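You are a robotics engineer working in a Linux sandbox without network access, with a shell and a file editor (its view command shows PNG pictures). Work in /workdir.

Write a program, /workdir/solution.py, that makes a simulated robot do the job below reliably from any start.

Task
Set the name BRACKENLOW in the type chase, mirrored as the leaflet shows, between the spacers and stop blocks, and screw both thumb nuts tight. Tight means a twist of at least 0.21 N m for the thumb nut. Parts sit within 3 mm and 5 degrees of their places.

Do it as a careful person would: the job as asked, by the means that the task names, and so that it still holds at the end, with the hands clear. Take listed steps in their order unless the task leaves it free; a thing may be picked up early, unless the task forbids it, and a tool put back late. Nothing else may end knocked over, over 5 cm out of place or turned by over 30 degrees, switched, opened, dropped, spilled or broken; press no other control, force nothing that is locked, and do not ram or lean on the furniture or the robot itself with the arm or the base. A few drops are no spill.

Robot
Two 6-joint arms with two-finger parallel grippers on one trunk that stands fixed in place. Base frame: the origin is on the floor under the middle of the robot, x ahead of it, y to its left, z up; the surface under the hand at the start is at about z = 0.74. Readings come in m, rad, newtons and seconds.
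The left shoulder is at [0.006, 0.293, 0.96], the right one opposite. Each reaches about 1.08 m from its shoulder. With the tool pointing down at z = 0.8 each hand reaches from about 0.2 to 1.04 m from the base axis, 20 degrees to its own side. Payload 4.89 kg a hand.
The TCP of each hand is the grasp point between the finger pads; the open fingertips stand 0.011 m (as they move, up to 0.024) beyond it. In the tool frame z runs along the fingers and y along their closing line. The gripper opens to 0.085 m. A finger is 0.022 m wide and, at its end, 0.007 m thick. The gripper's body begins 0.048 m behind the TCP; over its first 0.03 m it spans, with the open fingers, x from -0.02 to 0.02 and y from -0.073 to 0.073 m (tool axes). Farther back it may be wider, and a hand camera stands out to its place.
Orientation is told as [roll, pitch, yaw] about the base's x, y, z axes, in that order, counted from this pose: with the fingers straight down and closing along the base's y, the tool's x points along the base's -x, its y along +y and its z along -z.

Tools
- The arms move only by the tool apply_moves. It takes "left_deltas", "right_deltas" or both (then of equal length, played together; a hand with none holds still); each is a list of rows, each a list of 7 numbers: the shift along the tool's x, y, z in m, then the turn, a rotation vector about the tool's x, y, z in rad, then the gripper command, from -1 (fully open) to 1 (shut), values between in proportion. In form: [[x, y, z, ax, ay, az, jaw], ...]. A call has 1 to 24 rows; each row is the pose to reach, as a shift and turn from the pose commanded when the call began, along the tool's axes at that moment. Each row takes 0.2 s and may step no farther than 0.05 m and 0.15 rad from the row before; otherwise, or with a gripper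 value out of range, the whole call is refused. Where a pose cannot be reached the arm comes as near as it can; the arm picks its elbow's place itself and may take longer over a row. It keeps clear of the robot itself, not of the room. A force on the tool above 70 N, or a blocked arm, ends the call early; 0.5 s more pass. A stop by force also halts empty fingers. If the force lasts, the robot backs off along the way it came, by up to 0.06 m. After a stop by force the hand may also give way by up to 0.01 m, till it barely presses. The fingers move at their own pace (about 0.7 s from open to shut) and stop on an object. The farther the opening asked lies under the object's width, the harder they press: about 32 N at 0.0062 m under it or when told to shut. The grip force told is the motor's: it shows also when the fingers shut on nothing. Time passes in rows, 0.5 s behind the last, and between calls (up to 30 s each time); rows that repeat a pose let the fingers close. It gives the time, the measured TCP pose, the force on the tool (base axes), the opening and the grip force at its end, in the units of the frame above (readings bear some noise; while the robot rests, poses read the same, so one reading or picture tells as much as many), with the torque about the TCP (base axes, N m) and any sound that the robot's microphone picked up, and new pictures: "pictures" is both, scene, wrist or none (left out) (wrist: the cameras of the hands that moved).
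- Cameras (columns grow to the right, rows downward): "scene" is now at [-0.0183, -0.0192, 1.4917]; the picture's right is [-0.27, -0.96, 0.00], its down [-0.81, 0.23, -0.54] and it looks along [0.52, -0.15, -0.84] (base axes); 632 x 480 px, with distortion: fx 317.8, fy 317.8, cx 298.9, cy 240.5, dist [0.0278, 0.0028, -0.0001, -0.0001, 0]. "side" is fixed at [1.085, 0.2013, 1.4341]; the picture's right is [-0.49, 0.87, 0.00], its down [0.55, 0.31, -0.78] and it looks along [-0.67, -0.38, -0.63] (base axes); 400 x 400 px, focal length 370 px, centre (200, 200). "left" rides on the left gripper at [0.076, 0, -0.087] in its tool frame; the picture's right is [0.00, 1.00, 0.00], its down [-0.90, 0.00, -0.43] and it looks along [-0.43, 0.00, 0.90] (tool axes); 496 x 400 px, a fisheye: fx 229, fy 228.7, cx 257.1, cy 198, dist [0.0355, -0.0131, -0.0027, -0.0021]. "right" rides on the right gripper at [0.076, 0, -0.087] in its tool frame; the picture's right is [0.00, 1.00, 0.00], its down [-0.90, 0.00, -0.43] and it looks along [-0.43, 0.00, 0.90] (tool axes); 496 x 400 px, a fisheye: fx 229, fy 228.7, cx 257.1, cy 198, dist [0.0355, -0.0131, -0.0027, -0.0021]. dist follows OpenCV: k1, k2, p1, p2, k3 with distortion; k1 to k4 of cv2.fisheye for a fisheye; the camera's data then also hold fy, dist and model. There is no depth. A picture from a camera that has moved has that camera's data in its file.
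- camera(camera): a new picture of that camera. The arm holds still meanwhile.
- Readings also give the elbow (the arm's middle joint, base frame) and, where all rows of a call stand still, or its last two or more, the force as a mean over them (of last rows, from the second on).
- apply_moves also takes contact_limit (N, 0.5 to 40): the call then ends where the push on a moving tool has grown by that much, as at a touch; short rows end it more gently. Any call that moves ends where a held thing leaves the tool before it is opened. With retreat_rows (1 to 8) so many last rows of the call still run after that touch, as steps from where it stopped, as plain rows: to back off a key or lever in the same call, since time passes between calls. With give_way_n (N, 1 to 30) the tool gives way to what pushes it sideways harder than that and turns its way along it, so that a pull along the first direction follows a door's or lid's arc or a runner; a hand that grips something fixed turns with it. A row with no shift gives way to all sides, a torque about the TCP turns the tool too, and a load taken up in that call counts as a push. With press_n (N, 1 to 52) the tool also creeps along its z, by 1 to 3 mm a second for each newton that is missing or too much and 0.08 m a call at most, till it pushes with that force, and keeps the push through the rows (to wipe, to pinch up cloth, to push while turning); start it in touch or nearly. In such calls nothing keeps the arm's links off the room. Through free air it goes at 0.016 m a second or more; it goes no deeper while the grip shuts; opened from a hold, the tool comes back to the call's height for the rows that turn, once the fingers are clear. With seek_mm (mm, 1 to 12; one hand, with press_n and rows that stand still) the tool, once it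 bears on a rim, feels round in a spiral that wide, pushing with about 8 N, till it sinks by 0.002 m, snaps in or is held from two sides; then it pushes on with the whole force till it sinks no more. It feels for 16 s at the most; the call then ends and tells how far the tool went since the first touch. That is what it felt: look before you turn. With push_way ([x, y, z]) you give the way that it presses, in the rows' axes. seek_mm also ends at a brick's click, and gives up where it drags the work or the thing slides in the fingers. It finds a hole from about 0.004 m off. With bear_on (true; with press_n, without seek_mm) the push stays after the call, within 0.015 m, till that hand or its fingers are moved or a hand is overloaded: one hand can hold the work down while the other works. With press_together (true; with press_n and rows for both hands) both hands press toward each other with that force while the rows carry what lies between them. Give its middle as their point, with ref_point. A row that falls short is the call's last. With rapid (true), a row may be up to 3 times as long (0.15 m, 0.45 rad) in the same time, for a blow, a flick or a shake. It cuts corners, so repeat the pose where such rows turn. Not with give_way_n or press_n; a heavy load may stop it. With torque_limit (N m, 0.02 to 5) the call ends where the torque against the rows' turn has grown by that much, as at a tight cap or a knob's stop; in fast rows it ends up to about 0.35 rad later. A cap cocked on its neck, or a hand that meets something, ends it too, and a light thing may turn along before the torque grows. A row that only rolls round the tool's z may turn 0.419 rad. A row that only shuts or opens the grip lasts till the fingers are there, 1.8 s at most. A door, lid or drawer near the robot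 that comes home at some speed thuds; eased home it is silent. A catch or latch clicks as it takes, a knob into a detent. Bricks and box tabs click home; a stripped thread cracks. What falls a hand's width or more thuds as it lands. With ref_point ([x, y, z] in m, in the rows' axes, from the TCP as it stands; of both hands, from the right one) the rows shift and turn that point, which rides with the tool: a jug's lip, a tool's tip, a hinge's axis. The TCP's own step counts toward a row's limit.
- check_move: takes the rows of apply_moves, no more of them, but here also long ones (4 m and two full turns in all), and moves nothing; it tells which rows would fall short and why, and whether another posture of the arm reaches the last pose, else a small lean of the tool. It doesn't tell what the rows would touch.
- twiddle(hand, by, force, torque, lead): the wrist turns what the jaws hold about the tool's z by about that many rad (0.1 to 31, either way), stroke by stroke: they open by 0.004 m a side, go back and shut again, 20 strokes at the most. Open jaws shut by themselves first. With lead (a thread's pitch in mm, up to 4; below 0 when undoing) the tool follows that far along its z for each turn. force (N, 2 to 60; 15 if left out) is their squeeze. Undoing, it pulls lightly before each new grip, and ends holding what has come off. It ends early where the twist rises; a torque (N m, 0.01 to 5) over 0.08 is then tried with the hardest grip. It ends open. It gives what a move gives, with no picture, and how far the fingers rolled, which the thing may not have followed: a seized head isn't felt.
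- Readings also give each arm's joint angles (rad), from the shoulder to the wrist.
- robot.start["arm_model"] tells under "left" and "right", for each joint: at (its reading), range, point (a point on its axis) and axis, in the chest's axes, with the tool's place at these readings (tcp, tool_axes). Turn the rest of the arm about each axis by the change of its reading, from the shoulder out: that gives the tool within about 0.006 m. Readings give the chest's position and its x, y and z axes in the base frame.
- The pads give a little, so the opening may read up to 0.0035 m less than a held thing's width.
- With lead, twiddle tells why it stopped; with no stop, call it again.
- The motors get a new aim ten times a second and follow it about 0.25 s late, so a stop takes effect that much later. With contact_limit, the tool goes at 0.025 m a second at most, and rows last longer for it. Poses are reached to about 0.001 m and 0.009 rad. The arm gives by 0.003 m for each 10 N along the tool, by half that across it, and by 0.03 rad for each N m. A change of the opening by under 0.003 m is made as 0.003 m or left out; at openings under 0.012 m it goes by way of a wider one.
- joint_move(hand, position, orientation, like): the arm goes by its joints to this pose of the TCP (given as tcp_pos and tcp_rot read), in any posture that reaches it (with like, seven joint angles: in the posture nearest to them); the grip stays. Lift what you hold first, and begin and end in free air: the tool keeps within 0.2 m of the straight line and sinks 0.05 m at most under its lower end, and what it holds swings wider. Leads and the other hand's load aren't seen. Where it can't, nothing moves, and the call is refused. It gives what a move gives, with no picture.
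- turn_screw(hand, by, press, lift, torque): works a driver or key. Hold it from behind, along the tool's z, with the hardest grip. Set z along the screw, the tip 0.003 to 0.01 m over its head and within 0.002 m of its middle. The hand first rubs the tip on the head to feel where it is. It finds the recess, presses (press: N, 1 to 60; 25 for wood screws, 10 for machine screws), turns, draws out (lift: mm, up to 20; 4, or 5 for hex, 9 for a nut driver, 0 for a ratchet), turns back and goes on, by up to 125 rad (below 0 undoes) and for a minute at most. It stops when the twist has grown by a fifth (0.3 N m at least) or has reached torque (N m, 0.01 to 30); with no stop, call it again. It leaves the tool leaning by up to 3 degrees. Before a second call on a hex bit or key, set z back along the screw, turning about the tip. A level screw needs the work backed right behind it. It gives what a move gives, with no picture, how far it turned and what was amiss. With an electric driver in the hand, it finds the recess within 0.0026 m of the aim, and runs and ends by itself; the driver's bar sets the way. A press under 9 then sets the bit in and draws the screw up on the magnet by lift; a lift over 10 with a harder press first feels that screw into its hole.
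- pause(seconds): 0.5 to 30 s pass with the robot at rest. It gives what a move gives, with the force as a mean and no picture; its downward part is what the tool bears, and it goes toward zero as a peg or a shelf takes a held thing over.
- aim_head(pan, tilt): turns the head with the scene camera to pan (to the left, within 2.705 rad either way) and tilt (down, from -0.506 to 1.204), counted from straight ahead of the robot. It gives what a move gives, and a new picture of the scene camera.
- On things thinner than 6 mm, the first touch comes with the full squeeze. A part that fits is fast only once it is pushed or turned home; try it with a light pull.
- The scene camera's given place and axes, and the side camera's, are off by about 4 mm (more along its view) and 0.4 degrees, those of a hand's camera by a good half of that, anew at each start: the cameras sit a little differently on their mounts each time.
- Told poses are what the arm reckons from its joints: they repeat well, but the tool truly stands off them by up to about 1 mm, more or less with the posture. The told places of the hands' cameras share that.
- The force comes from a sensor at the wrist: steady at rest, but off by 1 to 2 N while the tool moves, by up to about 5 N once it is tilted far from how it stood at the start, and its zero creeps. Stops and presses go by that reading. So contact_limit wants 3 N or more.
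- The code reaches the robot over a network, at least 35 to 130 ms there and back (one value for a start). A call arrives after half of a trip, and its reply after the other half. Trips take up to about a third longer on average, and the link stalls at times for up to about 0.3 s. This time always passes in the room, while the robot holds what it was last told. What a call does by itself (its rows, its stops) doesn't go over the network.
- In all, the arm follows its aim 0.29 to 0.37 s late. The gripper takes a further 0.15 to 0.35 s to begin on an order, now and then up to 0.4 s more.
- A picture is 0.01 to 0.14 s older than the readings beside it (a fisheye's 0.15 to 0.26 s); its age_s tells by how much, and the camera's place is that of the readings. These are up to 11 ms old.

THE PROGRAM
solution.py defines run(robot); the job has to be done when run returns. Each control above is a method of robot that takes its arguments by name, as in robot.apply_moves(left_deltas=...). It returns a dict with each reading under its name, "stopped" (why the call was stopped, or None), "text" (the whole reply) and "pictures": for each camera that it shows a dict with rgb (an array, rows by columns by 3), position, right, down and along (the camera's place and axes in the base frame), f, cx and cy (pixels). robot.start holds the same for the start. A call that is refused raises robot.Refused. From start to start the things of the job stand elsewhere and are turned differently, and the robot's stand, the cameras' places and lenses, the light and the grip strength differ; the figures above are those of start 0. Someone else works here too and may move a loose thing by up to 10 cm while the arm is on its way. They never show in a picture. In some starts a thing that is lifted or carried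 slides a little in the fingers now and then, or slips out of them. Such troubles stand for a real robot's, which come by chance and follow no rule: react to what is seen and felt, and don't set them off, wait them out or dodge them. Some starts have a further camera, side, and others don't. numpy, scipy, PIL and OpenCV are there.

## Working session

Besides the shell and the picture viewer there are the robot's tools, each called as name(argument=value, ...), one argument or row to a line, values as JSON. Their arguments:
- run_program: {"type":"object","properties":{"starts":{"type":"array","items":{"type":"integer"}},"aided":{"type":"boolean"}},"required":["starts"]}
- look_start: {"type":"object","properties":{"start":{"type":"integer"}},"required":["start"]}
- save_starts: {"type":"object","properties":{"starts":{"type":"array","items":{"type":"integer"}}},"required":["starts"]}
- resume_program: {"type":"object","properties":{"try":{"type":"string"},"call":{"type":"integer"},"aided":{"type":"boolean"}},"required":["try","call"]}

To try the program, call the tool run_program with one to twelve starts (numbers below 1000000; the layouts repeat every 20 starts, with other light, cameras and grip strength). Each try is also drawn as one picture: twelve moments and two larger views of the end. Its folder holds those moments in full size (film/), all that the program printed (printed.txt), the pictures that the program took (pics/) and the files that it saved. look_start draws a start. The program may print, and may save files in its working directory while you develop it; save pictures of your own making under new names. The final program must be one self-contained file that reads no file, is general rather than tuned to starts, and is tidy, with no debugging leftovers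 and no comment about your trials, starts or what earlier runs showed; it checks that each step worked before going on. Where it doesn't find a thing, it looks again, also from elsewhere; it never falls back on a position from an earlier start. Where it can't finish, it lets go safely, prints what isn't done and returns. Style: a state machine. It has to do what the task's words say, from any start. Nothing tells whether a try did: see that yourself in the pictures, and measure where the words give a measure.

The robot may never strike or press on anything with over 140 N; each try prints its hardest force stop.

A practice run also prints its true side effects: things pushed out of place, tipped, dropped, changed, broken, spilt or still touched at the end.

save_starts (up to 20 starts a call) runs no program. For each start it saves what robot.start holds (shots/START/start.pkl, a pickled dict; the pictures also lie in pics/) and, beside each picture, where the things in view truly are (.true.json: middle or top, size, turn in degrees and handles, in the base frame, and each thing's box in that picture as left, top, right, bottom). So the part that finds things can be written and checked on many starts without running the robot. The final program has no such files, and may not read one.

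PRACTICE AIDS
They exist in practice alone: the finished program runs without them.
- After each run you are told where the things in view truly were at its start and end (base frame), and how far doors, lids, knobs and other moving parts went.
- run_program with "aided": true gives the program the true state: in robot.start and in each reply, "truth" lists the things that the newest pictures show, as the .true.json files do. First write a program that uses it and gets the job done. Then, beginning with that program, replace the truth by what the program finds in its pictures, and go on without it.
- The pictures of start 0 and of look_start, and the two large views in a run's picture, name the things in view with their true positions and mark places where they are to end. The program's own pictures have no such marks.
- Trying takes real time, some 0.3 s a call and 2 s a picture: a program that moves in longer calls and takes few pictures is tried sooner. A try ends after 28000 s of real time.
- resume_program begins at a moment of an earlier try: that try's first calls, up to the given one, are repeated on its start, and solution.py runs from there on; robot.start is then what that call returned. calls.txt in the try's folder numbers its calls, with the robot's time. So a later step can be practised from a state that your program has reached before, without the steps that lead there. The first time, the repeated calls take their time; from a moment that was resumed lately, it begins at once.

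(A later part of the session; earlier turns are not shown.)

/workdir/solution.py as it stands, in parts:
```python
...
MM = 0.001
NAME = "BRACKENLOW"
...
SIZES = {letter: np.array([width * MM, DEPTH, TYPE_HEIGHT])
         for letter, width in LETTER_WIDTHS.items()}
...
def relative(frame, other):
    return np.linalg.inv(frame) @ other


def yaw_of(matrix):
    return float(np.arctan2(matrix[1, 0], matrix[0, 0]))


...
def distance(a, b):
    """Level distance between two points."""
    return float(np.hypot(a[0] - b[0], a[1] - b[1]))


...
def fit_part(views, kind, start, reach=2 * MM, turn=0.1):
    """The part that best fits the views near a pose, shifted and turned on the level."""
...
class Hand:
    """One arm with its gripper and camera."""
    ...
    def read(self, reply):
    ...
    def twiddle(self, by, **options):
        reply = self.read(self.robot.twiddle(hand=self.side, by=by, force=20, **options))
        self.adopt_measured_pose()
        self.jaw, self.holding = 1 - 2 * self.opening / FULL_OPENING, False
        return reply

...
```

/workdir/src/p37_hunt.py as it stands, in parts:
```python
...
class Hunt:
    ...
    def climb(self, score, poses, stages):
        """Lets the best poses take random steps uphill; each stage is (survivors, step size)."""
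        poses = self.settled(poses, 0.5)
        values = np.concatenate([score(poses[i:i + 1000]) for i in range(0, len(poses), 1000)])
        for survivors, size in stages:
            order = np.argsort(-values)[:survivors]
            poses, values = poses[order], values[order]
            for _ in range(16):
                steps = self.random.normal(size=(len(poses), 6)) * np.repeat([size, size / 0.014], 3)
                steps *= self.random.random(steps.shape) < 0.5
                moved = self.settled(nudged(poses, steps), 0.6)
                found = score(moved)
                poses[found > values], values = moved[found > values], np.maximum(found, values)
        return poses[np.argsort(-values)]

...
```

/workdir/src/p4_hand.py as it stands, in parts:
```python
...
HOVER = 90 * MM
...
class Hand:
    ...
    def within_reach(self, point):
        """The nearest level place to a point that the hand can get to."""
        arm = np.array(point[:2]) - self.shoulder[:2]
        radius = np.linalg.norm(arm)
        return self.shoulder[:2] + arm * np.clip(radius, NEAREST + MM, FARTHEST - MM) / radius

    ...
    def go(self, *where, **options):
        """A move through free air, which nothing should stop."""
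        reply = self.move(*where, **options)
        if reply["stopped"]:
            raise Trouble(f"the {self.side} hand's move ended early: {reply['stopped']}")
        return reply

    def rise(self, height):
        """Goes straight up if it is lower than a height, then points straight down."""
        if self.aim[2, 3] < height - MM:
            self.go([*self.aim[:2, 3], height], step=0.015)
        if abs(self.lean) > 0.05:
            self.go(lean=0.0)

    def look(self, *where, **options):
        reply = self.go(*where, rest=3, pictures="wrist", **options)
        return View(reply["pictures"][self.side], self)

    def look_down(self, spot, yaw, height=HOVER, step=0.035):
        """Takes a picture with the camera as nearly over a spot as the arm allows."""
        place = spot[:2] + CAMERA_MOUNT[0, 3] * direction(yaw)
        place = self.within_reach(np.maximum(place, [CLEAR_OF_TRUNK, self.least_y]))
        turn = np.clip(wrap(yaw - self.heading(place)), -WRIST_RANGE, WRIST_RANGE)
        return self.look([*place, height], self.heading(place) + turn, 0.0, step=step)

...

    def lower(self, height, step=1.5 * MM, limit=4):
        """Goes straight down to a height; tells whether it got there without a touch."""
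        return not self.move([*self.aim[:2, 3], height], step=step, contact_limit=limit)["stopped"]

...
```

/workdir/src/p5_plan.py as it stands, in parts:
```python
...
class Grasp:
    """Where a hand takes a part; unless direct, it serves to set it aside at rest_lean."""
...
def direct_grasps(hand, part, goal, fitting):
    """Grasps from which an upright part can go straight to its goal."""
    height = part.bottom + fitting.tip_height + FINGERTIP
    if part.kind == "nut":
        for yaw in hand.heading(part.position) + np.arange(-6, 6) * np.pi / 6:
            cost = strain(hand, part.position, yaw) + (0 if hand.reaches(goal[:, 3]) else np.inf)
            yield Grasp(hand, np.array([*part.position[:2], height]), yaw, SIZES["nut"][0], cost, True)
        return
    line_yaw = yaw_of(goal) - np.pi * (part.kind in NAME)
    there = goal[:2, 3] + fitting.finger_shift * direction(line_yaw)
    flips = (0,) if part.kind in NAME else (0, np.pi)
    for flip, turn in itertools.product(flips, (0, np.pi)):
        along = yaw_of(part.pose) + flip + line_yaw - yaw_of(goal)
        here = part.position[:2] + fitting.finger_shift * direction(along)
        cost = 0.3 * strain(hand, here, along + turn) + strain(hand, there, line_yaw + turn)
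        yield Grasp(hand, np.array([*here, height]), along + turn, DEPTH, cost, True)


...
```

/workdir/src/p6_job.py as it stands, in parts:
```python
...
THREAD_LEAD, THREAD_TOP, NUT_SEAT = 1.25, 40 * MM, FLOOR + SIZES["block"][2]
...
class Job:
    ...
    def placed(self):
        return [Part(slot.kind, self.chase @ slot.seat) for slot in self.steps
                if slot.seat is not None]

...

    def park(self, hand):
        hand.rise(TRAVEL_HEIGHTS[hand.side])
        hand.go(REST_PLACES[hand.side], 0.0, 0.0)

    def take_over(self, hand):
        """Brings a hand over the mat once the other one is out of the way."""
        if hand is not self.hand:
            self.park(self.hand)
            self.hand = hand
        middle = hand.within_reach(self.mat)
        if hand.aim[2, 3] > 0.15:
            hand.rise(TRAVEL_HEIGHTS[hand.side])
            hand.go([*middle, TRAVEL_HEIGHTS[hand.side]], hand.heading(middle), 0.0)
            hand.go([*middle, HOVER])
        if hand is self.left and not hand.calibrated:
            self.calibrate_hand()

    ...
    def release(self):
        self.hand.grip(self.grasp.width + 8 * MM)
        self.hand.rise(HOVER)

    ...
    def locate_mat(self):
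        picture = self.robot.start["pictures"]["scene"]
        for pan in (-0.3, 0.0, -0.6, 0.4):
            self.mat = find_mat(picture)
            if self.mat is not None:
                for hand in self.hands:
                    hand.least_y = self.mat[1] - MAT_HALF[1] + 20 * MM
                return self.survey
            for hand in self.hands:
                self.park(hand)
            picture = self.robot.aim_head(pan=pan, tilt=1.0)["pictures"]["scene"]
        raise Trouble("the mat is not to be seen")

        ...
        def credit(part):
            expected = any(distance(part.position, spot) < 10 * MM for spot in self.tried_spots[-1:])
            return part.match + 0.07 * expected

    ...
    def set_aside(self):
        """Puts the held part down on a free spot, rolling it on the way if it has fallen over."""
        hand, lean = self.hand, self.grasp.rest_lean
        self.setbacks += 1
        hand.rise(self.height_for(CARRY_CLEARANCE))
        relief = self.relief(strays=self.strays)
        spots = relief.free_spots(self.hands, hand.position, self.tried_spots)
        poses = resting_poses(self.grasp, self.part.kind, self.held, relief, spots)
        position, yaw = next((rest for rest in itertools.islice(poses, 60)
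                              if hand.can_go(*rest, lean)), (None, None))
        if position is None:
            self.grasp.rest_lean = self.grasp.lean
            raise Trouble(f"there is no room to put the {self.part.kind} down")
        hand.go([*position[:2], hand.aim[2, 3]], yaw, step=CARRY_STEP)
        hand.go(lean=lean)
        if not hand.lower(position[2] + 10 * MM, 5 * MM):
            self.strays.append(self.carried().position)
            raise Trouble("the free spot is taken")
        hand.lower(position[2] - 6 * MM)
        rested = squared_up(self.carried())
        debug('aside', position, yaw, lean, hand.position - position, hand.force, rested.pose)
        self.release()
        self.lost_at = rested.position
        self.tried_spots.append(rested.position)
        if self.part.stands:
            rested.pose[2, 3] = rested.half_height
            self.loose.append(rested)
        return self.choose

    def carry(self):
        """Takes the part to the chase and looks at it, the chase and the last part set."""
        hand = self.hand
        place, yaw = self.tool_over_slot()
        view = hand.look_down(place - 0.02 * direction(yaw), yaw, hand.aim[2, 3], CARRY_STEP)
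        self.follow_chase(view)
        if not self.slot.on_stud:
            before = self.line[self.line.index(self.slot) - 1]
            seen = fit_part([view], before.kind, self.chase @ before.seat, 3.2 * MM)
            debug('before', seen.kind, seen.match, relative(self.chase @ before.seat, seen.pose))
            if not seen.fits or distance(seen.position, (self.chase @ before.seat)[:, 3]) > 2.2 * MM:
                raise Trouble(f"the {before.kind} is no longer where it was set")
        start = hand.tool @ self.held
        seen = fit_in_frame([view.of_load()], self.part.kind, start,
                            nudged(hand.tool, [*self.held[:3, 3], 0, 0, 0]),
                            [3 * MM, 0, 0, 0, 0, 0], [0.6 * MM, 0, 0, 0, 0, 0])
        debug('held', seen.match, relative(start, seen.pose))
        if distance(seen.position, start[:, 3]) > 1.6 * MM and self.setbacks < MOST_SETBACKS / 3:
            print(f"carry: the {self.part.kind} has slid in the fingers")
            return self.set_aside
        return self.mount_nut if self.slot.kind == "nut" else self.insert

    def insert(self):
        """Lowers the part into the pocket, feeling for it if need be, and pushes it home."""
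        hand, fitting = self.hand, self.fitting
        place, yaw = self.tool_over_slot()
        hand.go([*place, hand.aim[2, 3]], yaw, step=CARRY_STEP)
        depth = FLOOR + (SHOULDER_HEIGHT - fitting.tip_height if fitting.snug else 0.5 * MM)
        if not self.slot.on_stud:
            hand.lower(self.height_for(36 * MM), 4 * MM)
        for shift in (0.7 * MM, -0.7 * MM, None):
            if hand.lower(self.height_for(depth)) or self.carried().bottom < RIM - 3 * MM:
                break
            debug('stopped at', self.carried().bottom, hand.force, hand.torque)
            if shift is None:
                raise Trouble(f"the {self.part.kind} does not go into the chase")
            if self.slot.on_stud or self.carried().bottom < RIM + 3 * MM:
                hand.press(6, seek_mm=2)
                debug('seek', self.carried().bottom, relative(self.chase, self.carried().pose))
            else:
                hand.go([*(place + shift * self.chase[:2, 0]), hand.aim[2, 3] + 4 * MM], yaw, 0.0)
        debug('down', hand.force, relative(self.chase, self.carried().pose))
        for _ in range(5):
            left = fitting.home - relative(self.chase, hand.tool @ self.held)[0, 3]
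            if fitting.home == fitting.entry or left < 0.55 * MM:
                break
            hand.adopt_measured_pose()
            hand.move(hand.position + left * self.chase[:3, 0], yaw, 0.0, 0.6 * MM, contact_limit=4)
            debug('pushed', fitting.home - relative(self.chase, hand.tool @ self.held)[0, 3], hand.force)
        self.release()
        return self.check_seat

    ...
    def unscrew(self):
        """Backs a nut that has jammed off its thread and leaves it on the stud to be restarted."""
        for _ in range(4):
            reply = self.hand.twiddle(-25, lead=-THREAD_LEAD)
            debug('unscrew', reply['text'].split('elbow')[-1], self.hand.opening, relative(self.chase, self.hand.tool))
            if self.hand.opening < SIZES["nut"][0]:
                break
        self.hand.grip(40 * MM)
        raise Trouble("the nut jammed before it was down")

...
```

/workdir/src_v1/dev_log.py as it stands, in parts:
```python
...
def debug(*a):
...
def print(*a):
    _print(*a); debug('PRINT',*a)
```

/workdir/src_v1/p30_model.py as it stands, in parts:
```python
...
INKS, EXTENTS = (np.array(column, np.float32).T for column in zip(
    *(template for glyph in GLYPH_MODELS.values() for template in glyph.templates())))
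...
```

```bash
cd /workdir && sed -i 's/for shift in (0.7 \* MM, -0.7 \* MM, None)/for shift in (1.1 * MM, -1.1 * MM, None)/' src/p6_job.py && cat > build.sh <<'E'
#!/bin/bash
cd /workdir
if [ "$1" = dev ]; then cat src/p[0-9]*.py src/dev_log.py > solution.py
else cat src/p[0-9]*.py | grep -v '^\s*debug(' > solution.py; fi
python -m py_compile solution.py && wc -l solution.py
E
python - <<'E'
p='/workdir/src/p6_job.py'; s=open(p).read()
s=s.replace('''            reply = self.hand.twiddle(-25, lead=-THREAD_LEAD)
            debug('unscrew', reply['text'].split('elbow')[-1], self.hand.opening, relative(self.chase, self.hand.tool))
''','''            self.hand.twiddle(-25, lead=-THREAD_LEAD)
''')
open(p,'w').write(s)
E
./build.sh
python -m pyflakes solution.py 2>&1 | head; awk 'length>100{print FILENAME": "FNR": "length": "$0}' solution.py; python - <<'E'
import ast,re,collections
src=open('/workdir/solution.py').read(); t=ast.parse(src)
words=collections.Counter(re.findall(r'\w+',src))
for n in ast.walk(t):
    if isinstance(n,(ast.FunctionDef,ast.ClassDef)) and words[n.name]<2: print('unused def',n.name)
    if isinstance(n,ast.Name) and isinstance(n.ctx,ast.Store) and words[n.id]<2: print('unused',n.id)
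    if isinstance(n,ast.Attribute) and isinstance(n.ctx,ast.Store) and words[n.attr]<2: print('unused attr',n.attr)
for f in ast.walk(t):
    if isinstance(f,ast.FunctionDef):
        st={n.id for n in ast.walk(f) if isinstance(n,ast.Name) and isinstance(n.ctx,ast.Store)}|{a.arg for a in f.args.args}
        ld={n.id for n in ast.walk(f) if isinstance(n,ast.Name) and isinstance(n.ctx,ast.Load)}
        if st-ld-{'_'}: print(f.name,st-ld-{'_'})
E
grep -n -i -E 'debug|truth|open\(|pickle|#' solution.py | cut -c1-130
```

```text
1712 solution.py
python3.13: No module named pyflakes
solution.py: 371: 102:     likeness = (windows @ INKS / np.sqrt(spread)).reshape(2 * reach + 1, 2 * reach + 1, len(NAME), -1)
solution.py: 719: 101:         core = np.array(list(itertools.product(np.linspace(-0.35, 0.35, 6), repeat=3))) * SIZES[kind]
solution.py: 759: 101:                 steps = self.random.normal(size=(len(poses), 6)) * np.repeat([size, size / 0.014], 3)
solution.py: 1123: 103:             yield Grasp(hand, np.array([*part.position[:2], height]), yaw, SIZES["nut"][0], cost, True)
solution.py: 1352: 101:         letters = [part for part in self.loose + self.placed() if part.kind in NAME and part.upright]
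solution.py: 1429: 101:             expected = any(distance(part.position, spot) < 10 * MM for spot in self.tried_spots[-1:])
solution.py: 1435: 101:             self.take_over(min(self.hands, key=lambda hand: distance(hand.within_reach(spot), spot)))
solution.py: 1463: 103:                 views.append(self.hand.look_down(spot - 0.025 * self.chase[:3, 0], yaw_of(self.chase)))
solution.py: 1488: 101:         neighbours = [part for part in self.loose if distance(part.position, wanted.position) < 0.05]
solution.py: 1489: 103:         for self.part in sorted(neighbours, key=lambda part: distance(part.position, wanted.position)):
solution.py: 1574: 101:             if not seen.fits or distance(seen.position, (self.chase @ before.seat)[:, 3]) > 2.2 * MM:
park {'self'}
25:# The leaflet leans back from just beyond the mat's right-hand edge.
28:# Parts: length along the line, depth across it, and height.
41:# The chase's frame lies on the mat under its middle.  Its x runs from the B to the W,
42:# and the handle is on its -y side.
50:# Outlines of the mirrored glyphs in tenths of a millimetre; holes follow a slash.
81:# ---------------------------------------------------------------- geometry
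155:# ---------------------------------------------------------------- pictures
261:# ---------------------------------------------------------------- models
377:# ---------------------------------------------------------------- finding things
614:# ---------------------------------------------------------------- finding fallen parts
790:# ---------------------------------------------------------------- arms
801:# Sections through fingers, gripper and wrist: distance from the tips, half width, thickness.
1019:# ---------------------------------------------------------------- planning
1216:# ---------------------------------------------------------------- the job
1220:# The right hand comes and goes above the leaflet, the left one below the resting right one.
1259:    # What is known of the scene.
1329:    # The hands.
1390:    # The states that find things.
1469:    # The states that move parts.
1621:    # The states that screw the nuts on.
1689:    # The states that end a mishap or the job.
```

```bash
cd /workdir && python - <<'E'
def sub(p,*pairs):
    s=open(p).read()
    for a,b in pairs:
        assert s.count(a)==1,(p,a,s.count(a))
        s=s.replace(a,b)
    open(p,'w').write(s)
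sub('src/p30_model.py',
('''    likeness = (windows @ INKS / np.sqrt(spread)).reshape(2 * reach + 1, 2 * reach + 1, len(NAME), -1)
''','''    shifts = 2 * reach + 1
    likeness = (windows @ INKS / np.sqrt(spread)).reshape(shifts, shifts, len(NAME), -1)
'''))
sub('src/p37_hunt.py',
('''        core = np.array(list(itertools.product(np.linspace(-0.35, 0.35, 6), repeat=3))) * SIZES[kind]
''','''        shares = np.linspace(-0.35, 0.35, 6)
        core = np.array(list(itertools.product(shares, repeat=3))) * SIZES[kind]
'''),
('''            for _ in range(16):
                steps = self.random.normal(size=(len(poses), 6)) * np.repeat([size, size / 0.014], 3)
''','''            scales = np.repeat([size, size / 0.014], 3)
            for _ in range(16):
                steps = self.random.normal(size=(len(poses), 6)) * scales
'''))
sub('src/p5_plan.py',
('''    if part.kind == "nut":
        for yaw in hand.heading''','''    if part.kind == "nut":
        position = np.array([*part.position[:2], height])
        for yaw in hand.heading'''),
('''yield Grasp(hand, np.array([*part.position[:2], height]), yaw, SIZES["nut"][0], cost, True)''',
 '''yield Grasp(hand, position, yaw, SIZES["nut"][0], cost, True)'''))
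sub('src/p4_hand.py',
('''    def lower(self, height, step=1.5 * MM, limit=4):''','''    def lower(self, height, step=1.5 * MM):'''),
('''step=step, contact_limit=limit)["stopped"]''','''step=step, contact_limit=4)["stopped"]'''),
('''    def look(self, *where, **options):''','''    def park(self):
        self.rise(TRAVEL_HEIGHTS[self.side])
        self.go(REST_PLACES[self.side], 0.0, 0.0)

    def look(self, *where, **options):'''),
('''# Sections through fingers''','''# The right hand comes and goes above the leaflet, the left one below the resting right one.
TRAVEL_HEIGHTS = {"right": 0.36, "left": HOVER}
REST_PLACES = {"right": (0.48, -0.27, 0.62), "left": (0.5, 0.4, 0.3)}

# Sections through fingers'''))
sub('src/p6_job.py',
('''# The right hand comes and goes above the leaflet, the left one below the resting right one.
TRAVEL_HEIGHTS = {"right": 0.36, "left": HOVER}
REST_PLACES = {"right": (0.48, -0.27, 0.62), "left": (0.5, 0.4, 0.3)}
''',''),
('''    def park(self, hand):
        hand.rise(TRAVEL_HEIGHTS[hand.side])
        hand.go(REST_PLACES[hand.side], 0.0, 0.0)

''',''),
('''            self.park(self.hand)
            self.hand = hand''','''            self.hand.park()
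            self.hand = hand'''),
('''                self.park(hand)''','''                hand.park()'''),
('''            self.release()
        self.park(self.hand)''','''            self.release()
        self.hand.park()'''),
('''        letters = [part for part in self.loose + self.placed() if part.kind in NAME and part.upright]
''','''        letters = [part for part in self.loose + self.placed()
                   if part.kind in NAME and part.upright]
'''),
('''            expected = any(distance(part.position, spot) < 10 * MM for spot in self.tried_spots[-1:])
            return part.match + 0.07 * expected
''','''            """The match, with a bonus for lying where a part was just put down."""
            return part.match + 0.07 * any(distance(part.position, spot) < 10 * MM
                                           for spot in self.tried_spots[-1:])
'''),
('''            self.take_over(min(self.hands, key=lambda hand: distance(hand.within_reach(spot), spot)))
''','''            nearest = min(self.hands, key=lambda hand: distance(hand.within_reach(spot), spot))
            self.take_over(nearest)
'''),
('''                views.append(self.hand.look_down(spot - 0.025 * self.chase[:3, 0], yaw_of(self.chase)))
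''','''                ahead = spot - 0.025 * self.chase[:3, 0]
                views.append(self.hand.look_down(ahead, yaw_of(self.chase)))
'''),
('''        neighbours = [part for part in self.loose if distance(part.position, wanted.position) < 0.05]
        for self.part in sorted(neighbours, key=lambda part: distance(part.position, wanted.position)):
''','''        gaps = {part: distance(part.position, wanted.position) for part in self.loose}
        for self.part in sorted((part for part in gaps if gaps[part] < 0.05), key=gaps.get):
'''),
('''            seen = fit_part([view], before.kind, self.chase @ before.seat, 3.2 * MM)
''','''            expected = self.chase @ before.seat
            seen = fit_part([view], before.kind, expected, 3.2 * MM)
'''),
('''distance(seen.position, (self.chase @ before.seat)[:, 3]) > 2.2 * MM''','''distance(seen.position, expected[:, 3]) > 2.2 * MM'''))
E
./build.sh; awk 'length>100{print FNR": "length": "$0}' solution.py; grep -n 'limit=' solution.py; sed -n '/^# -* the job/,$p' solution.py
```

```text
1722 solution.py
983:        return not self.move([*self.aim[:2, 3], height], step=step, contact_limit=4)["stopped"]
987:        return not self.move(self.aim[:3, 3] + [0, 0, 8 * MM], step=MM, contact_limit=6)["stopped"]
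1617:            hand.move(hand.position + left * self.chase[:3, 0], yaw, 0.0, 0.6 * MM, contact_limit=4)
# ---------------------------------------------------------------- the job

SURVEY_HEIGHT = 103 * MM
CARRY_CLEARANCE, CARRY_STEP = 52 * MM, 0.02
TOLERANCE = 3 * MM
THREAD_LEAD, THREAD_TOP, NUT_SEAT = 1.25, 40 * MM, FLOOR + SIZES["block"][2]
NUT_TORQUE, PROOF_TORQUE = 0.3, 0.28
MOST_SETBACKS = 20


class Job:
    """The state machine: each state is a method that returns the next one."""

    def __init__(self, robot):
        self.robot = robot
        self.right, self.left = self.hands = [Hand(robot, "right"), Hand(robot, "left")]
        self.hand = self.left
        self.line = lay_out_line()
        self.steps = [self.line[0], self.line[-1], *self.line[1:-1],
                      Slot("nut", STUD_X), Slot("nut", -STUD_X)]
        self.mat = self.chase = self.lost_at = None
        self.slot = self.fitting = self.part = self.grasp = self.held = None
        self.loose, self.strays, self.tried_spots = [], [], []
        self.row_in_doubt = False
        self.most_placed = self.setbacks = 0

    def run(self):
        state = self.locate_mat
        while state:
            try:
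                state = state()
            except (Trouble, self.robot.Refused) as trouble:
                print(f"{state.__name__}: {trouble}")
                self.setbacks += 1
                state = None if state == self.finish else self.recover
            if state and self.setbacks > MOST_SETBACKS:
                state = self.finish
        undone = [slot.kind for slot in self.steps if slot.seat is None]
        print("Not in place: " + ", ".join(undone) if undone else "The name is set and locked.")

    # What is known of the scene.

    def placed(self):
        return [Part(slot.kind, self.chase @ slot.seat) for slot in self.steps
                if slot.seat is not None]

    def missing(self):
        """The kinds of which fewer parts are known than are still needed."""
        needed = Counter(slot.kind for slot in self.steps if slot.seat is None)
        return list(needed - Counter(part.kind for part in self.loose))

    def relief(self, but=None, strays=()):
        obstacles = [(part.outline(), part.top) for part in self.loose + self.placed()
                     if part is not but]
        obstacles += [(spot[:2] + circle(18 * MM, 8), 32 * MM) for spot in strays]
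        return Relief(self.mat, self.chase, obstacles)

    def read_views(self, views):
        """Finds the chase and the loose parts; those moved since work began become strays."""
        overview = Map(views, self.mat)
        chase = overview.find_chase()
        if chase is None:
            raise Trouble("the chase is not to be seen")
        self.chase, self.strays = chase, []
        untouched = self.part is None
        self.loose = [part for part in self.loose if not untouched and still_there(part, views)]
        for outline in [outline for outline, _ in chase_obstacles(chase)] + [
                part.outline() for part in self.loose]:
            overview.erase(outline)
        for spot in overview.spots():
            part = identify(views, spot) if untouched else None
            if part:
                overview.erase(part.outline())
                self.loose.append(part)
            else:
                self.strays.append(spot)

    def follow_chase(self, view):
        """Refines the chase's pose from a close view."""
        chase, match = fit_chase([view], self.chase, 2.5 * MM)
        here = [self.slot.x, 0, 0]
        if match < 0.4 or distance(transform(chase, here), transform(self.chase, here)) > 1.5 * MM:
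            end = transform(self.chase, [np.copysign(CHASE_LENGTH / 2, self.slot.x), 0, 0])
            other = self.hand.look_down(end, self.hand.yaw, self.hand.aim[2, 3], CARRY_STEP)
            chase, match = fit_chase([view, other], self.chase, 5 * MM)
            if match < 0.45:
                raise Trouble("the chase is no longer where it was")
        self.chase = chase

    def confirm(self, slot, view):
        """Whether a view shows the slot's part in its place; if so, notes where it sits."""
        expected = self.chase @ slot.pose()
        seen = fit_part([view], slot.kind, expected, 3.2 * MM)
        if not seen.fits or distance(seen.position, expected[:, 3]) > TOLERANCE:
            return False
        slot.seat = slot.pose(None if slot.on_stud else relative(self.chase, seen.pose)[0, 3])
        return True

    def plan(self, part, hands):
        """Yields grasps that take a part to the slot, then those that set it aside."""
        relief = self.relief(but=part)
        goal = self.chase @ self.slot.pose(self.fitting.entry)
        options = [side_grasps(hand, part) for hand in hands]
        if part.kind == self.slot.kind and part.stands:
            if part.kind == "O" and part.pose[:3, 0] @ goal[:3, 0] < 0:
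                part.pose = part.pose @ pose(yaw=np.pi)
            options[:0] = [direct_grasps(hand, part, goal, self.fitting) for hand in hands]
        for grasps in options:
            yield from roomy_grasps(grasps, relief)

    # The hands.

    def take_over(self, hand):
        """Brings a hand over the mat once the other one is out of the way."""
        if hand is not self.hand:
            self.hand.park()
            self.hand = hand
        middle = hand.within_reach(self.mat)
        if hand.aim[2, 3] > 0.15:
            hand.rise(TRAVEL_HEIGHTS[hand.side])
            hand.go([*middle, TRAVEL_HEIGHTS[hand.side]], hand.heading(middle), 0.0)
            hand.go([*middle, HOVER])
        if hand is self.left and not hand.calibrated:
            self.calibrate_hand()

    def calibrate_hand(self, views=()):
        """Feels the mat and looks at the letters from several sides."""
        hand = self.hand
        hand.feel_mat(self.relief(strays=self.strays).free_spots([hand], self.mat)[0])
        letters = [part for part in self.loose + self.placed()
                   if part.kind in NAME and part.upright]
        if len(letters) < 4:
            raise Trouble("too few letters are to be seen")
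        middle = np.median([part.position[:2] for part in letters], 0)
        views = list(views)
        for turn, shift in ((-2.3, 0), (-0.8, -0.05), (-0.8, 0.05), (0.8, 0), (2.3, 0)):
            views.append(hand.look_down(middle + [shift, 0], hand.heading(middle) + turn))
        error = calibrate(hand, views, letters)
        if error > 0.4:
            raise Trouble(f"the {hand.side} camera's views do not agree")
        hand.calibrated = True

    def carried(self):
        """The held part where the hand is aiming now."""
        return Part(self.part.kind, self.hand.aim @ self.held)

    def height_for(self, bottom):
        """The tool's height at which the held part's foot is at a given height."""
        return self.hand.aim[2, 3] + bottom - self.carried().bottom

    def tool_over_slot(self):
        """The tool's level place and yaw that put the held part over its entry."""
        hand, carried = self.hand, self.carried()
        goal = self.chase @ self.slot.pose(self.fitting.entry)
        count = 1 if carried.kind in NAME else 12 if carried.kind == "nut" else 2
        turns = yaw_of(goal) - yaw_of(carried.pose) + np.arange(count) * 2 * np.pi / count
        offset = hand.aim[:2, 3] - carried.position[:2]
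        options = [(laid_out(pose(goal[:3, 3], turn), offset), hand.yaw + turn) for turn in turns]
        if self.fitting.finger_shift:
            wanted = goal[:2, 3] + self.fitting.finger_shift * self.chase[:2, 0]
            options = [min(options, key=lambda option: distance(option[0], wanted))]
        place, yaw = min(options, key=lambda option: strain(hand, *option))
        return place, hand.heading(place) + wrap(yaw - hand.heading(place))

    def release(self):
        self.hand.grip(self.grasp.width + 8 * MM)
        self.hand.rise(HOVER)

    # The states that find things.

    def locate_mat(self):
        picture = self.robot.start["pictures"]["scene"]
        for pan in (-0.3, 0.0, -0.6, 0.4):
            self.mat = find_mat(picture)
            if self.mat is not None:
                for hand in self.hands:
                    hand.least_y = self.mat[1] - MAT_HALF[1] + 20 * MM
                return self.survey
            for hand in self.hands:
                hand.park()
            picture = self.robot.aim_head(pan=pan, tilt=1.0)["pictures"]["scene"]
        raise Trouble("the mat is not to be seen")

    def survey(self):
        """Looks over the whole mat, from slightly other places after each setback."""
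        self.take_over(self.right)
        self.hand.grip(FULL_OPENING)
        middle = self.mat + 0.015 * direction(2.4 * self.setbacks + np.pi)
        xs = np.linspace(-0.17, 0.18, 4)
        spots = [(x, -0.07) for x in xs[::-1]] + [(x, 0.08) for x in xs]
        views = [self.hand.look_down(middle + spot, 0.0, SURVEY_HEIGHT) for spot in spots]
        if not self.hand.calibrated:
            self.read_views(views)
            self.calibrate_hand(views)
        self.read_views(views)
        self.row_in_doubt = bool(self.placed())
        return self.choose

    def search(self):
        """Looks from all sides at each place where a missing part may lie, the nearest first."""
        spots = self.strays + [transform(self.chase, [x, 0, 0])
                               for x in np.linspace(-STUD_X, STUD_X, 6)]
        if self.lost_at is not None:
            spots = sorted(spots + [self.lost_at], key=lambda spot: distance(spot, self.lost_at))
        relief, found = self.relief(), []

        def credit(part):
            """The match, with a bonus for lying where a part was just put down."""
            return part.match + 0.07 * any(distance(part.position, spot) < 10 * MM
                                           for spot in self.tried_spots[-1:])

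        while spots and not any(credit(part) > 0.53 for part in found):
            spot = spots[0]
            spots = [other for other in spots if distance(other, spot) > 20 * MM]
            nearest = min(self.hands, key=lambda hand: distance(hand.within_reach(spot), spot))
            self.take_over(nearest)
            self.hand.grip(FULL_OPENING)
            views = self.hand.look_round(spot)
            found += [Hunt(views, kind, relief).near(spot) for kind in self.missing()]
        part = max(found, key=credit)
        if part.match < 0.46:
            raise Trouble("not to be found: " + ", ".join(self.missing()))
        self.strays = [spot for spot in self.strays if distance(spot, part.position) > 25 * MM]
        for slot in self.steps:
            if slot.seat is None and slot.takes(part.kind, relative(self.chase, part.pose)):
                if slot.kind == "nut":
                    self.slot, self.part = slot, part
                    return self.regrip_nut
                slot.seat = slot.pose(relative(self.chase, part.pose)[0, 3])
                self.row_in_doubt = False
                return self.choose
        self.loose.append(part)
        return self.choose

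    def inspect_row(self):
        """Looks along the chase for parts that have been knocked out of their places."""
        self.row_in_doubt = False
        self.hand.grip(FULL_OPENING)
        slots = [slot for slot in self.line[1:-1] if slot.seat is not None]
        views = []
        for slot in slots:
            spot = transform(self.chase, [slot.x, 0.07, 0])
            if not views or distance(views[-1].camera[:3, 3], spot) > 40 * MM:
                ahead = spot - 0.025 * self.chase[:3, 0]
                views.append(self.hand.look_down(ahead, yaw_of(self.chase)))
            if not self.confirm(slot, views[-1]):
                self.slot, slot.seat = slot, None
                return self.check_seat
        return self.choose

    # The states that move parts.

    def choose(self):
        """Picks the next step, a part and a grasp; what has fallen is put right first."""
        if len(self.placed()) > self.most_placed:
            self.most_placed, self.setbacks = len(self.placed()), 0
            self.hands, self.tried_spots = [self.right, self.left], []
        if self.missing():
            return self.search
        fallen = [part for part in self.loose if not part.stands]
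        if self.row_in_doubt and not fallen:
            return self.inspect_row
        self.slot = next((slot for slot in self.steps if slot.seat is None), None)
        if self.slot is None:
            return self.finish
        self.fitting = plan_fitting(self.line, self.slot)
        goal = transform(self.chase, [self.slot.x, 0, 0])
        wanted = min(fallen or [part for part in self.loose if part.kind == self.slot.kind],
                     key=lambda part: distance(part.position, goal))
        gaps = {part: distance(part.position, wanted.position) for part in self.loose}
        for self.part in sorted((part for part in gaps if gaps[part] < 0.05), key=gaps.get):
            self.grasp = next(self.plan(self.part, self.hands), None)
            if self.grasp:
                self.take_over(self.grasp.hand)
                return self.look_at_part if self.part.stands else self.plan_grasp
        raise Trouble(f"there is no room to take the {wanted.kind}")

    def look_at_part(self):
        """Makes sure that the part is still there and measures it from close by."""
        spot = self.part.position[:2] - 0.02 * direction(self.grasp.yaw)
        view = self.hand.look_down(spot, self.grasp.yaw)
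        seen = fit_part([view], self.part.kind, self.part.pose, 3.2 * MM, 0.12)
        if not seen.fits:
            self.loose.remove(self.part)
            raise Trouble(f"the {seen.kind} is no longer where it was")
        self.part.pose = seen.pose
        return self.plan_grasp

    def plan_grasp(self):
        """Settles on the best grasp that the working arm really gets to."""
        for self.grasp in itertools.islice(self.plan(self.part, [self.hand]), 60):
            if self.hand.can_go(self.grasp.position, self.grasp.yaw, self.grasp.lean):
                return self.pick
        self.hands.reverse()
        raise Trouble(f"the {self.hand.side} arm does not get to the {self.part.kind}")

    def pick(self):
        hand, grasp, part = self.hand, self.grasp, self.part
        hand.go([*grasp.position[:2], max(HOVER, part.top + FINGERTIP + 15 * MM)], grasp.yaw)
        hand.grip(grasp.opening)
        if grasp.lean:
            hand.go(lean=grasp.lean)
        self.loose.remove(part)
        if not (hand.lower(part.top + FINGERTIP + 6 * MM, 5 * MM)
                and hand.lower(grasp.position[2], 2.5 * MM)):
            raise Trouble(f"the fingers met something on the way to the {part.kind}")
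        hand.grip(0)
        least = grasp.width - 3.5 * MM if part.stands else 8 * MM
        if not least < hand.opening < grasp.width + 2 * MM:
            hand.grip(grasp.opening)
            raise Trouble(f"the fingers did not close on the {part.kind}")
        self.held = squeezed(relative(hand.tool, part.pose))
        if part.bottom > 3 * MM and not hand.lifts():
            hand.grip(grasp.opening)
            raise Trouble(f"the {part.kind} is stuck")
        hand.rise(max(HOVER, self.height_for(CARRY_CLEARANCE)))
        return self.carry if grasp.direct else self.set_aside

    def set_aside(self):
        """Puts the held part down on a free spot, rolling it on the way if it has fallen over."""
        hand, lean = self.hand, self.grasp.rest_lean
        self.setbacks += 1
        hand.rise(self.height_for(CARRY_CLEARANCE))
        relief = self.relief(strays=self.strays)
        spots = relief.free_spots(self.hands, hand.position, self.tried_spots)
        poses = resting_poses(self.grasp, self.part.kind, self.held, relief, spots)
        position, yaw = next((rest for rest in itertools.islice(poses, 60)
                              if hand.can_go(*rest, lean)), (None, None))
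        if position is None:
            self.grasp.rest_lean = self.grasp.lean
            raise Trouble(f"there is no room to put the {self.part.kind} down")
        hand.go([*position[:2], hand.aim[2, 3]], yaw, step=CARRY_STEP)
        hand.go(lean=lean)
        if not hand.lower(position[2] + 10 * MM, 5 * MM):
            self.strays.append(self.carried().position)
            raise Trouble("the free spot is taken")
        hand.lower(position[2] - 6 * MM)
        rested = squared_up(self.carried())
        self.release()
        self.lost_at = rested.position
        self.tried_spots.append(rested.position)
        if self.part.stands:
            rested.pose[2, 3] = rested.half_height
            self.loose.append(rested)
        return self.choose

    def carry(self):
        """Takes the part to the chase and looks at it, the chase and the last part set."""
        hand = self.hand
        place, yaw = self.tool_over_slot()
        view = hand.look_down(place - 0.02 * direction(yaw), yaw, hand.aim[2, 3], CARRY_STEP)
        self.follow_chase(view)
        if not self.slot.on_stud:
            before = self.line[self.line.index(self.slot) - 1]
            expected = self.chase @ before.seat
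            seen = fit_part([view], before.kind, expected, 3.2 * MM)
            if not seen.fits or distance(seen.position, expected[:, 3]) > 2.2 * MM:
                raise Trouble(f"the {before.kind} is no longer where it was set")
        start = hand.tool @ self.held
        seen = fit_in_frame([view.of_load()], self.part.kind, start,
                            nudged(hand.tool, [*self.held[:3, 3], 0, 0, 0]),
                            [3 * MM, 0, 0, 0, 0, 0], [0.6 * MM, 0, 0, 0, 0, 0])
        if distance(seen.position, start[:, 3]) > 1.6 * MM and self.setbacks < MOST_SETBACKS / 3:
            print(f"carry: the {self.part.kind} has slid in the fingers")
            return self.set_aside
        return self.mount_nut if self.slot.kind == "nut" else self.insert

    def insert(self):
        """Lowers the part into the pocket, feeling for it if need be, and pushes it home."""
        hand, fitting = self.hand, self.fitting
        place, yaw = self.tool_over_slot()
        hand.go([*place, hand.aim[2, 3]], yaw, step=CARRY_STEP)
        depth = FLOOR + (SHOULDER_HEIGHT - fitting.tip_height if fitting.snug else 0.5 * MM)
        if not self.slot.on_stud:
            hand.lower(self.height_for(36 * MM), 4 * MM)
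        for shift in (1.1 * MM, -1.1 * MM, None):
            if hand.lower(self.height_for(depth)) or self.carried().bottom < RIM - 3 * MM:
                break
            if shift is None:
                raise Trouble(f"the {self.part.kind} does not go into the chase")
            if self.slot.on_stud or self.carried().bottom < RIM + 3 * MM:
                hand.press(6, seek_mm=2)
            else:
                hand.go([*(place + shift * self.chase[:2, 0]), hand.aim[2, 3] + 4 * MM], yaw, 0.0)
        for _ in range(5):
            left = fitting.home - relative(self.chase, hand.tool @ self.held)[0, 3]
            if fitting.home == fitting.entry or left < 0.55 * MM:
                break
            hand.adopt_measured_pose()
            hand.move(hand.position + left * self.chase[:3, 0], yaw, 0.0, 0.6 * MM, contact_limit=4)
        self.release()
        return self.check_seat

    def check_seat(self):
        """Looks from the side, where a part that stands too high seems out of line."""
        spot = transform(self.chase, [self.slot.x, 0.08, 0])[:2] - 0.02 * direction(self.hand.yaw)
        view = self.hand.look_down(spot, self.hand.yaw)
        self.follow_chase(view)
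        if not self.confirm(self.slot, view):
            raise Trouble(f"the {self.slot.kind} does not sit in its place")
        self.row_in_doubt |= self.slot is self.line[-2]
        return self.choose

    # The states that screw the nuts on.

    def mount_nut(self):
        """Sets the nut on its stud."""
        hand = self.hand
        place, yaw = self.tool_over_slot()
        hand.go([*place, hand.aim[2, 3]], yaw + 1.0, step=CARRY_STEP)
        hand.lower(self.height_for(THREAD_TOP - 2 * MM))
        if self.carried().bottom > THREAD_TOP + 2 * MM:
            hand.press(5, seek_mm=2)
        return self.start_thread

    def regrip_nut(self):
        """Takes hold of a nut that was left on its stud."""
        hand, nut = self.hand, self.part
        spot = transform(self.chase, [self.slot.x, 0, 0])[:2]
        self.grasp = Grasp(hand, spot, hand.heading(spot) + 1.0, SIZES["nut"][0], 0, True)
        hand.go([*spot, HOVER], self.grasp.yaw, 0.0)
        hand.grip(40 * MM)
        if not hand.lower(nut.bottom + NUT_TIP_HEIGHT + FINGERTIP):
            raise Trouble("the fingers met something on the way to the nut")
        if nut.bottom < THREAD_TOP - 2.5 * MM:
            return self.tighten
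        hand.grip(0)
        self.held = relative(hand.tool, pose([*hand.position[:2], nut.position[2]]))
        return self.start_thread

    def start_thread(self):
        """Presses the nut down lightly and turns it till the thread takes."""
        hand = self.hand
        hand.play([nudged(hand.aim, [0, 0, 0, 0, 0, 0.2 * k]) for k in range(1, 16)], press_n=4)
        hand.adopt_measured_pose()
        self.part = self.carried()
        if self.part.bottom > THREAD_TOP + 1.5 * MM:
            raise Trouble("the nut does not take the thread")
        return self.tighten

    def tighten(self):
        """Runs the nut down onto its block, then measures the twist that it bears."""
        hand = self.hand
        stud = transform(self.chase, [self.slot.x, 0, 0])[:2]
        bottom = min(self.part.bottom, THREAD_TOP)
        for _ in range(8):
            reply = hand.twiddle(25, torque=NUT_TORQUE, lead=THREAD_LEAD)
            bottom -= reply["fingers rolled"] / (2 * np.pi) * THREAD_LEAD * MM
            hand.go([*stud, NUT_SEAT + 6 * MM + FINGERTIP], lean=0.0, step=2 * MM)
            if "rose to the torque" not in reply["text"]:
                continue
            if bottom > NUT_SEAT + 2.5 * MM:
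                return self.unscrew
            tight = hand.twist(PROOF_TORQUE)
            hand.grip(40 * MM)
            if tight:
                hand.rise(HOVER)
                self.slot.seat = self.slot.pose()
                self.row_in_doubt = self.slot is self.steps[-1]
                return self.choose
        raise Trouble("the nut does not get tight")

    def unscrew(self):
        """Backs a nut that has jammed off its thread and leaves it on the stud to be restarted."""
        for _ in range(4):
            self.hand.twiddle(-25, lead=-THREAD_LEAD)
            if self.hand.opening < SIZES["nut"][0]:
                break
        self.hand.grip(40 * MM)
        raise Trouble("the nut jammed before it was down")

    # The states that end a mishap or the job.

    def recover(self):
        """Puts down what is held, or lets go if it is stuck, and looks at everything again."""
        hand = self.hand
        self.lost_at = hand.position.copy()
        if hand.holding and hand.lifts():
            hand.rise(max(HOVER, self.height_for(CARRY_CLEARANCE)))
            self.set_aside()
        else:
            hand.grip(min(max(hand.opening + 4 * MM, 20 * MM), FULL_OPENING))
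            hand.rise(HOVER)
        return self.survey if self.mat is not None else self.locate_mat

    def finish(self):
        """Lets go of what is held once it touches down, and takes the hand away."""
        if self.hand.holding:
            self.hand.lower(self.height_for(-3 * MM))
            self.release()
        self.hand.park()


def run(robot):
    Job(robot).run()
```

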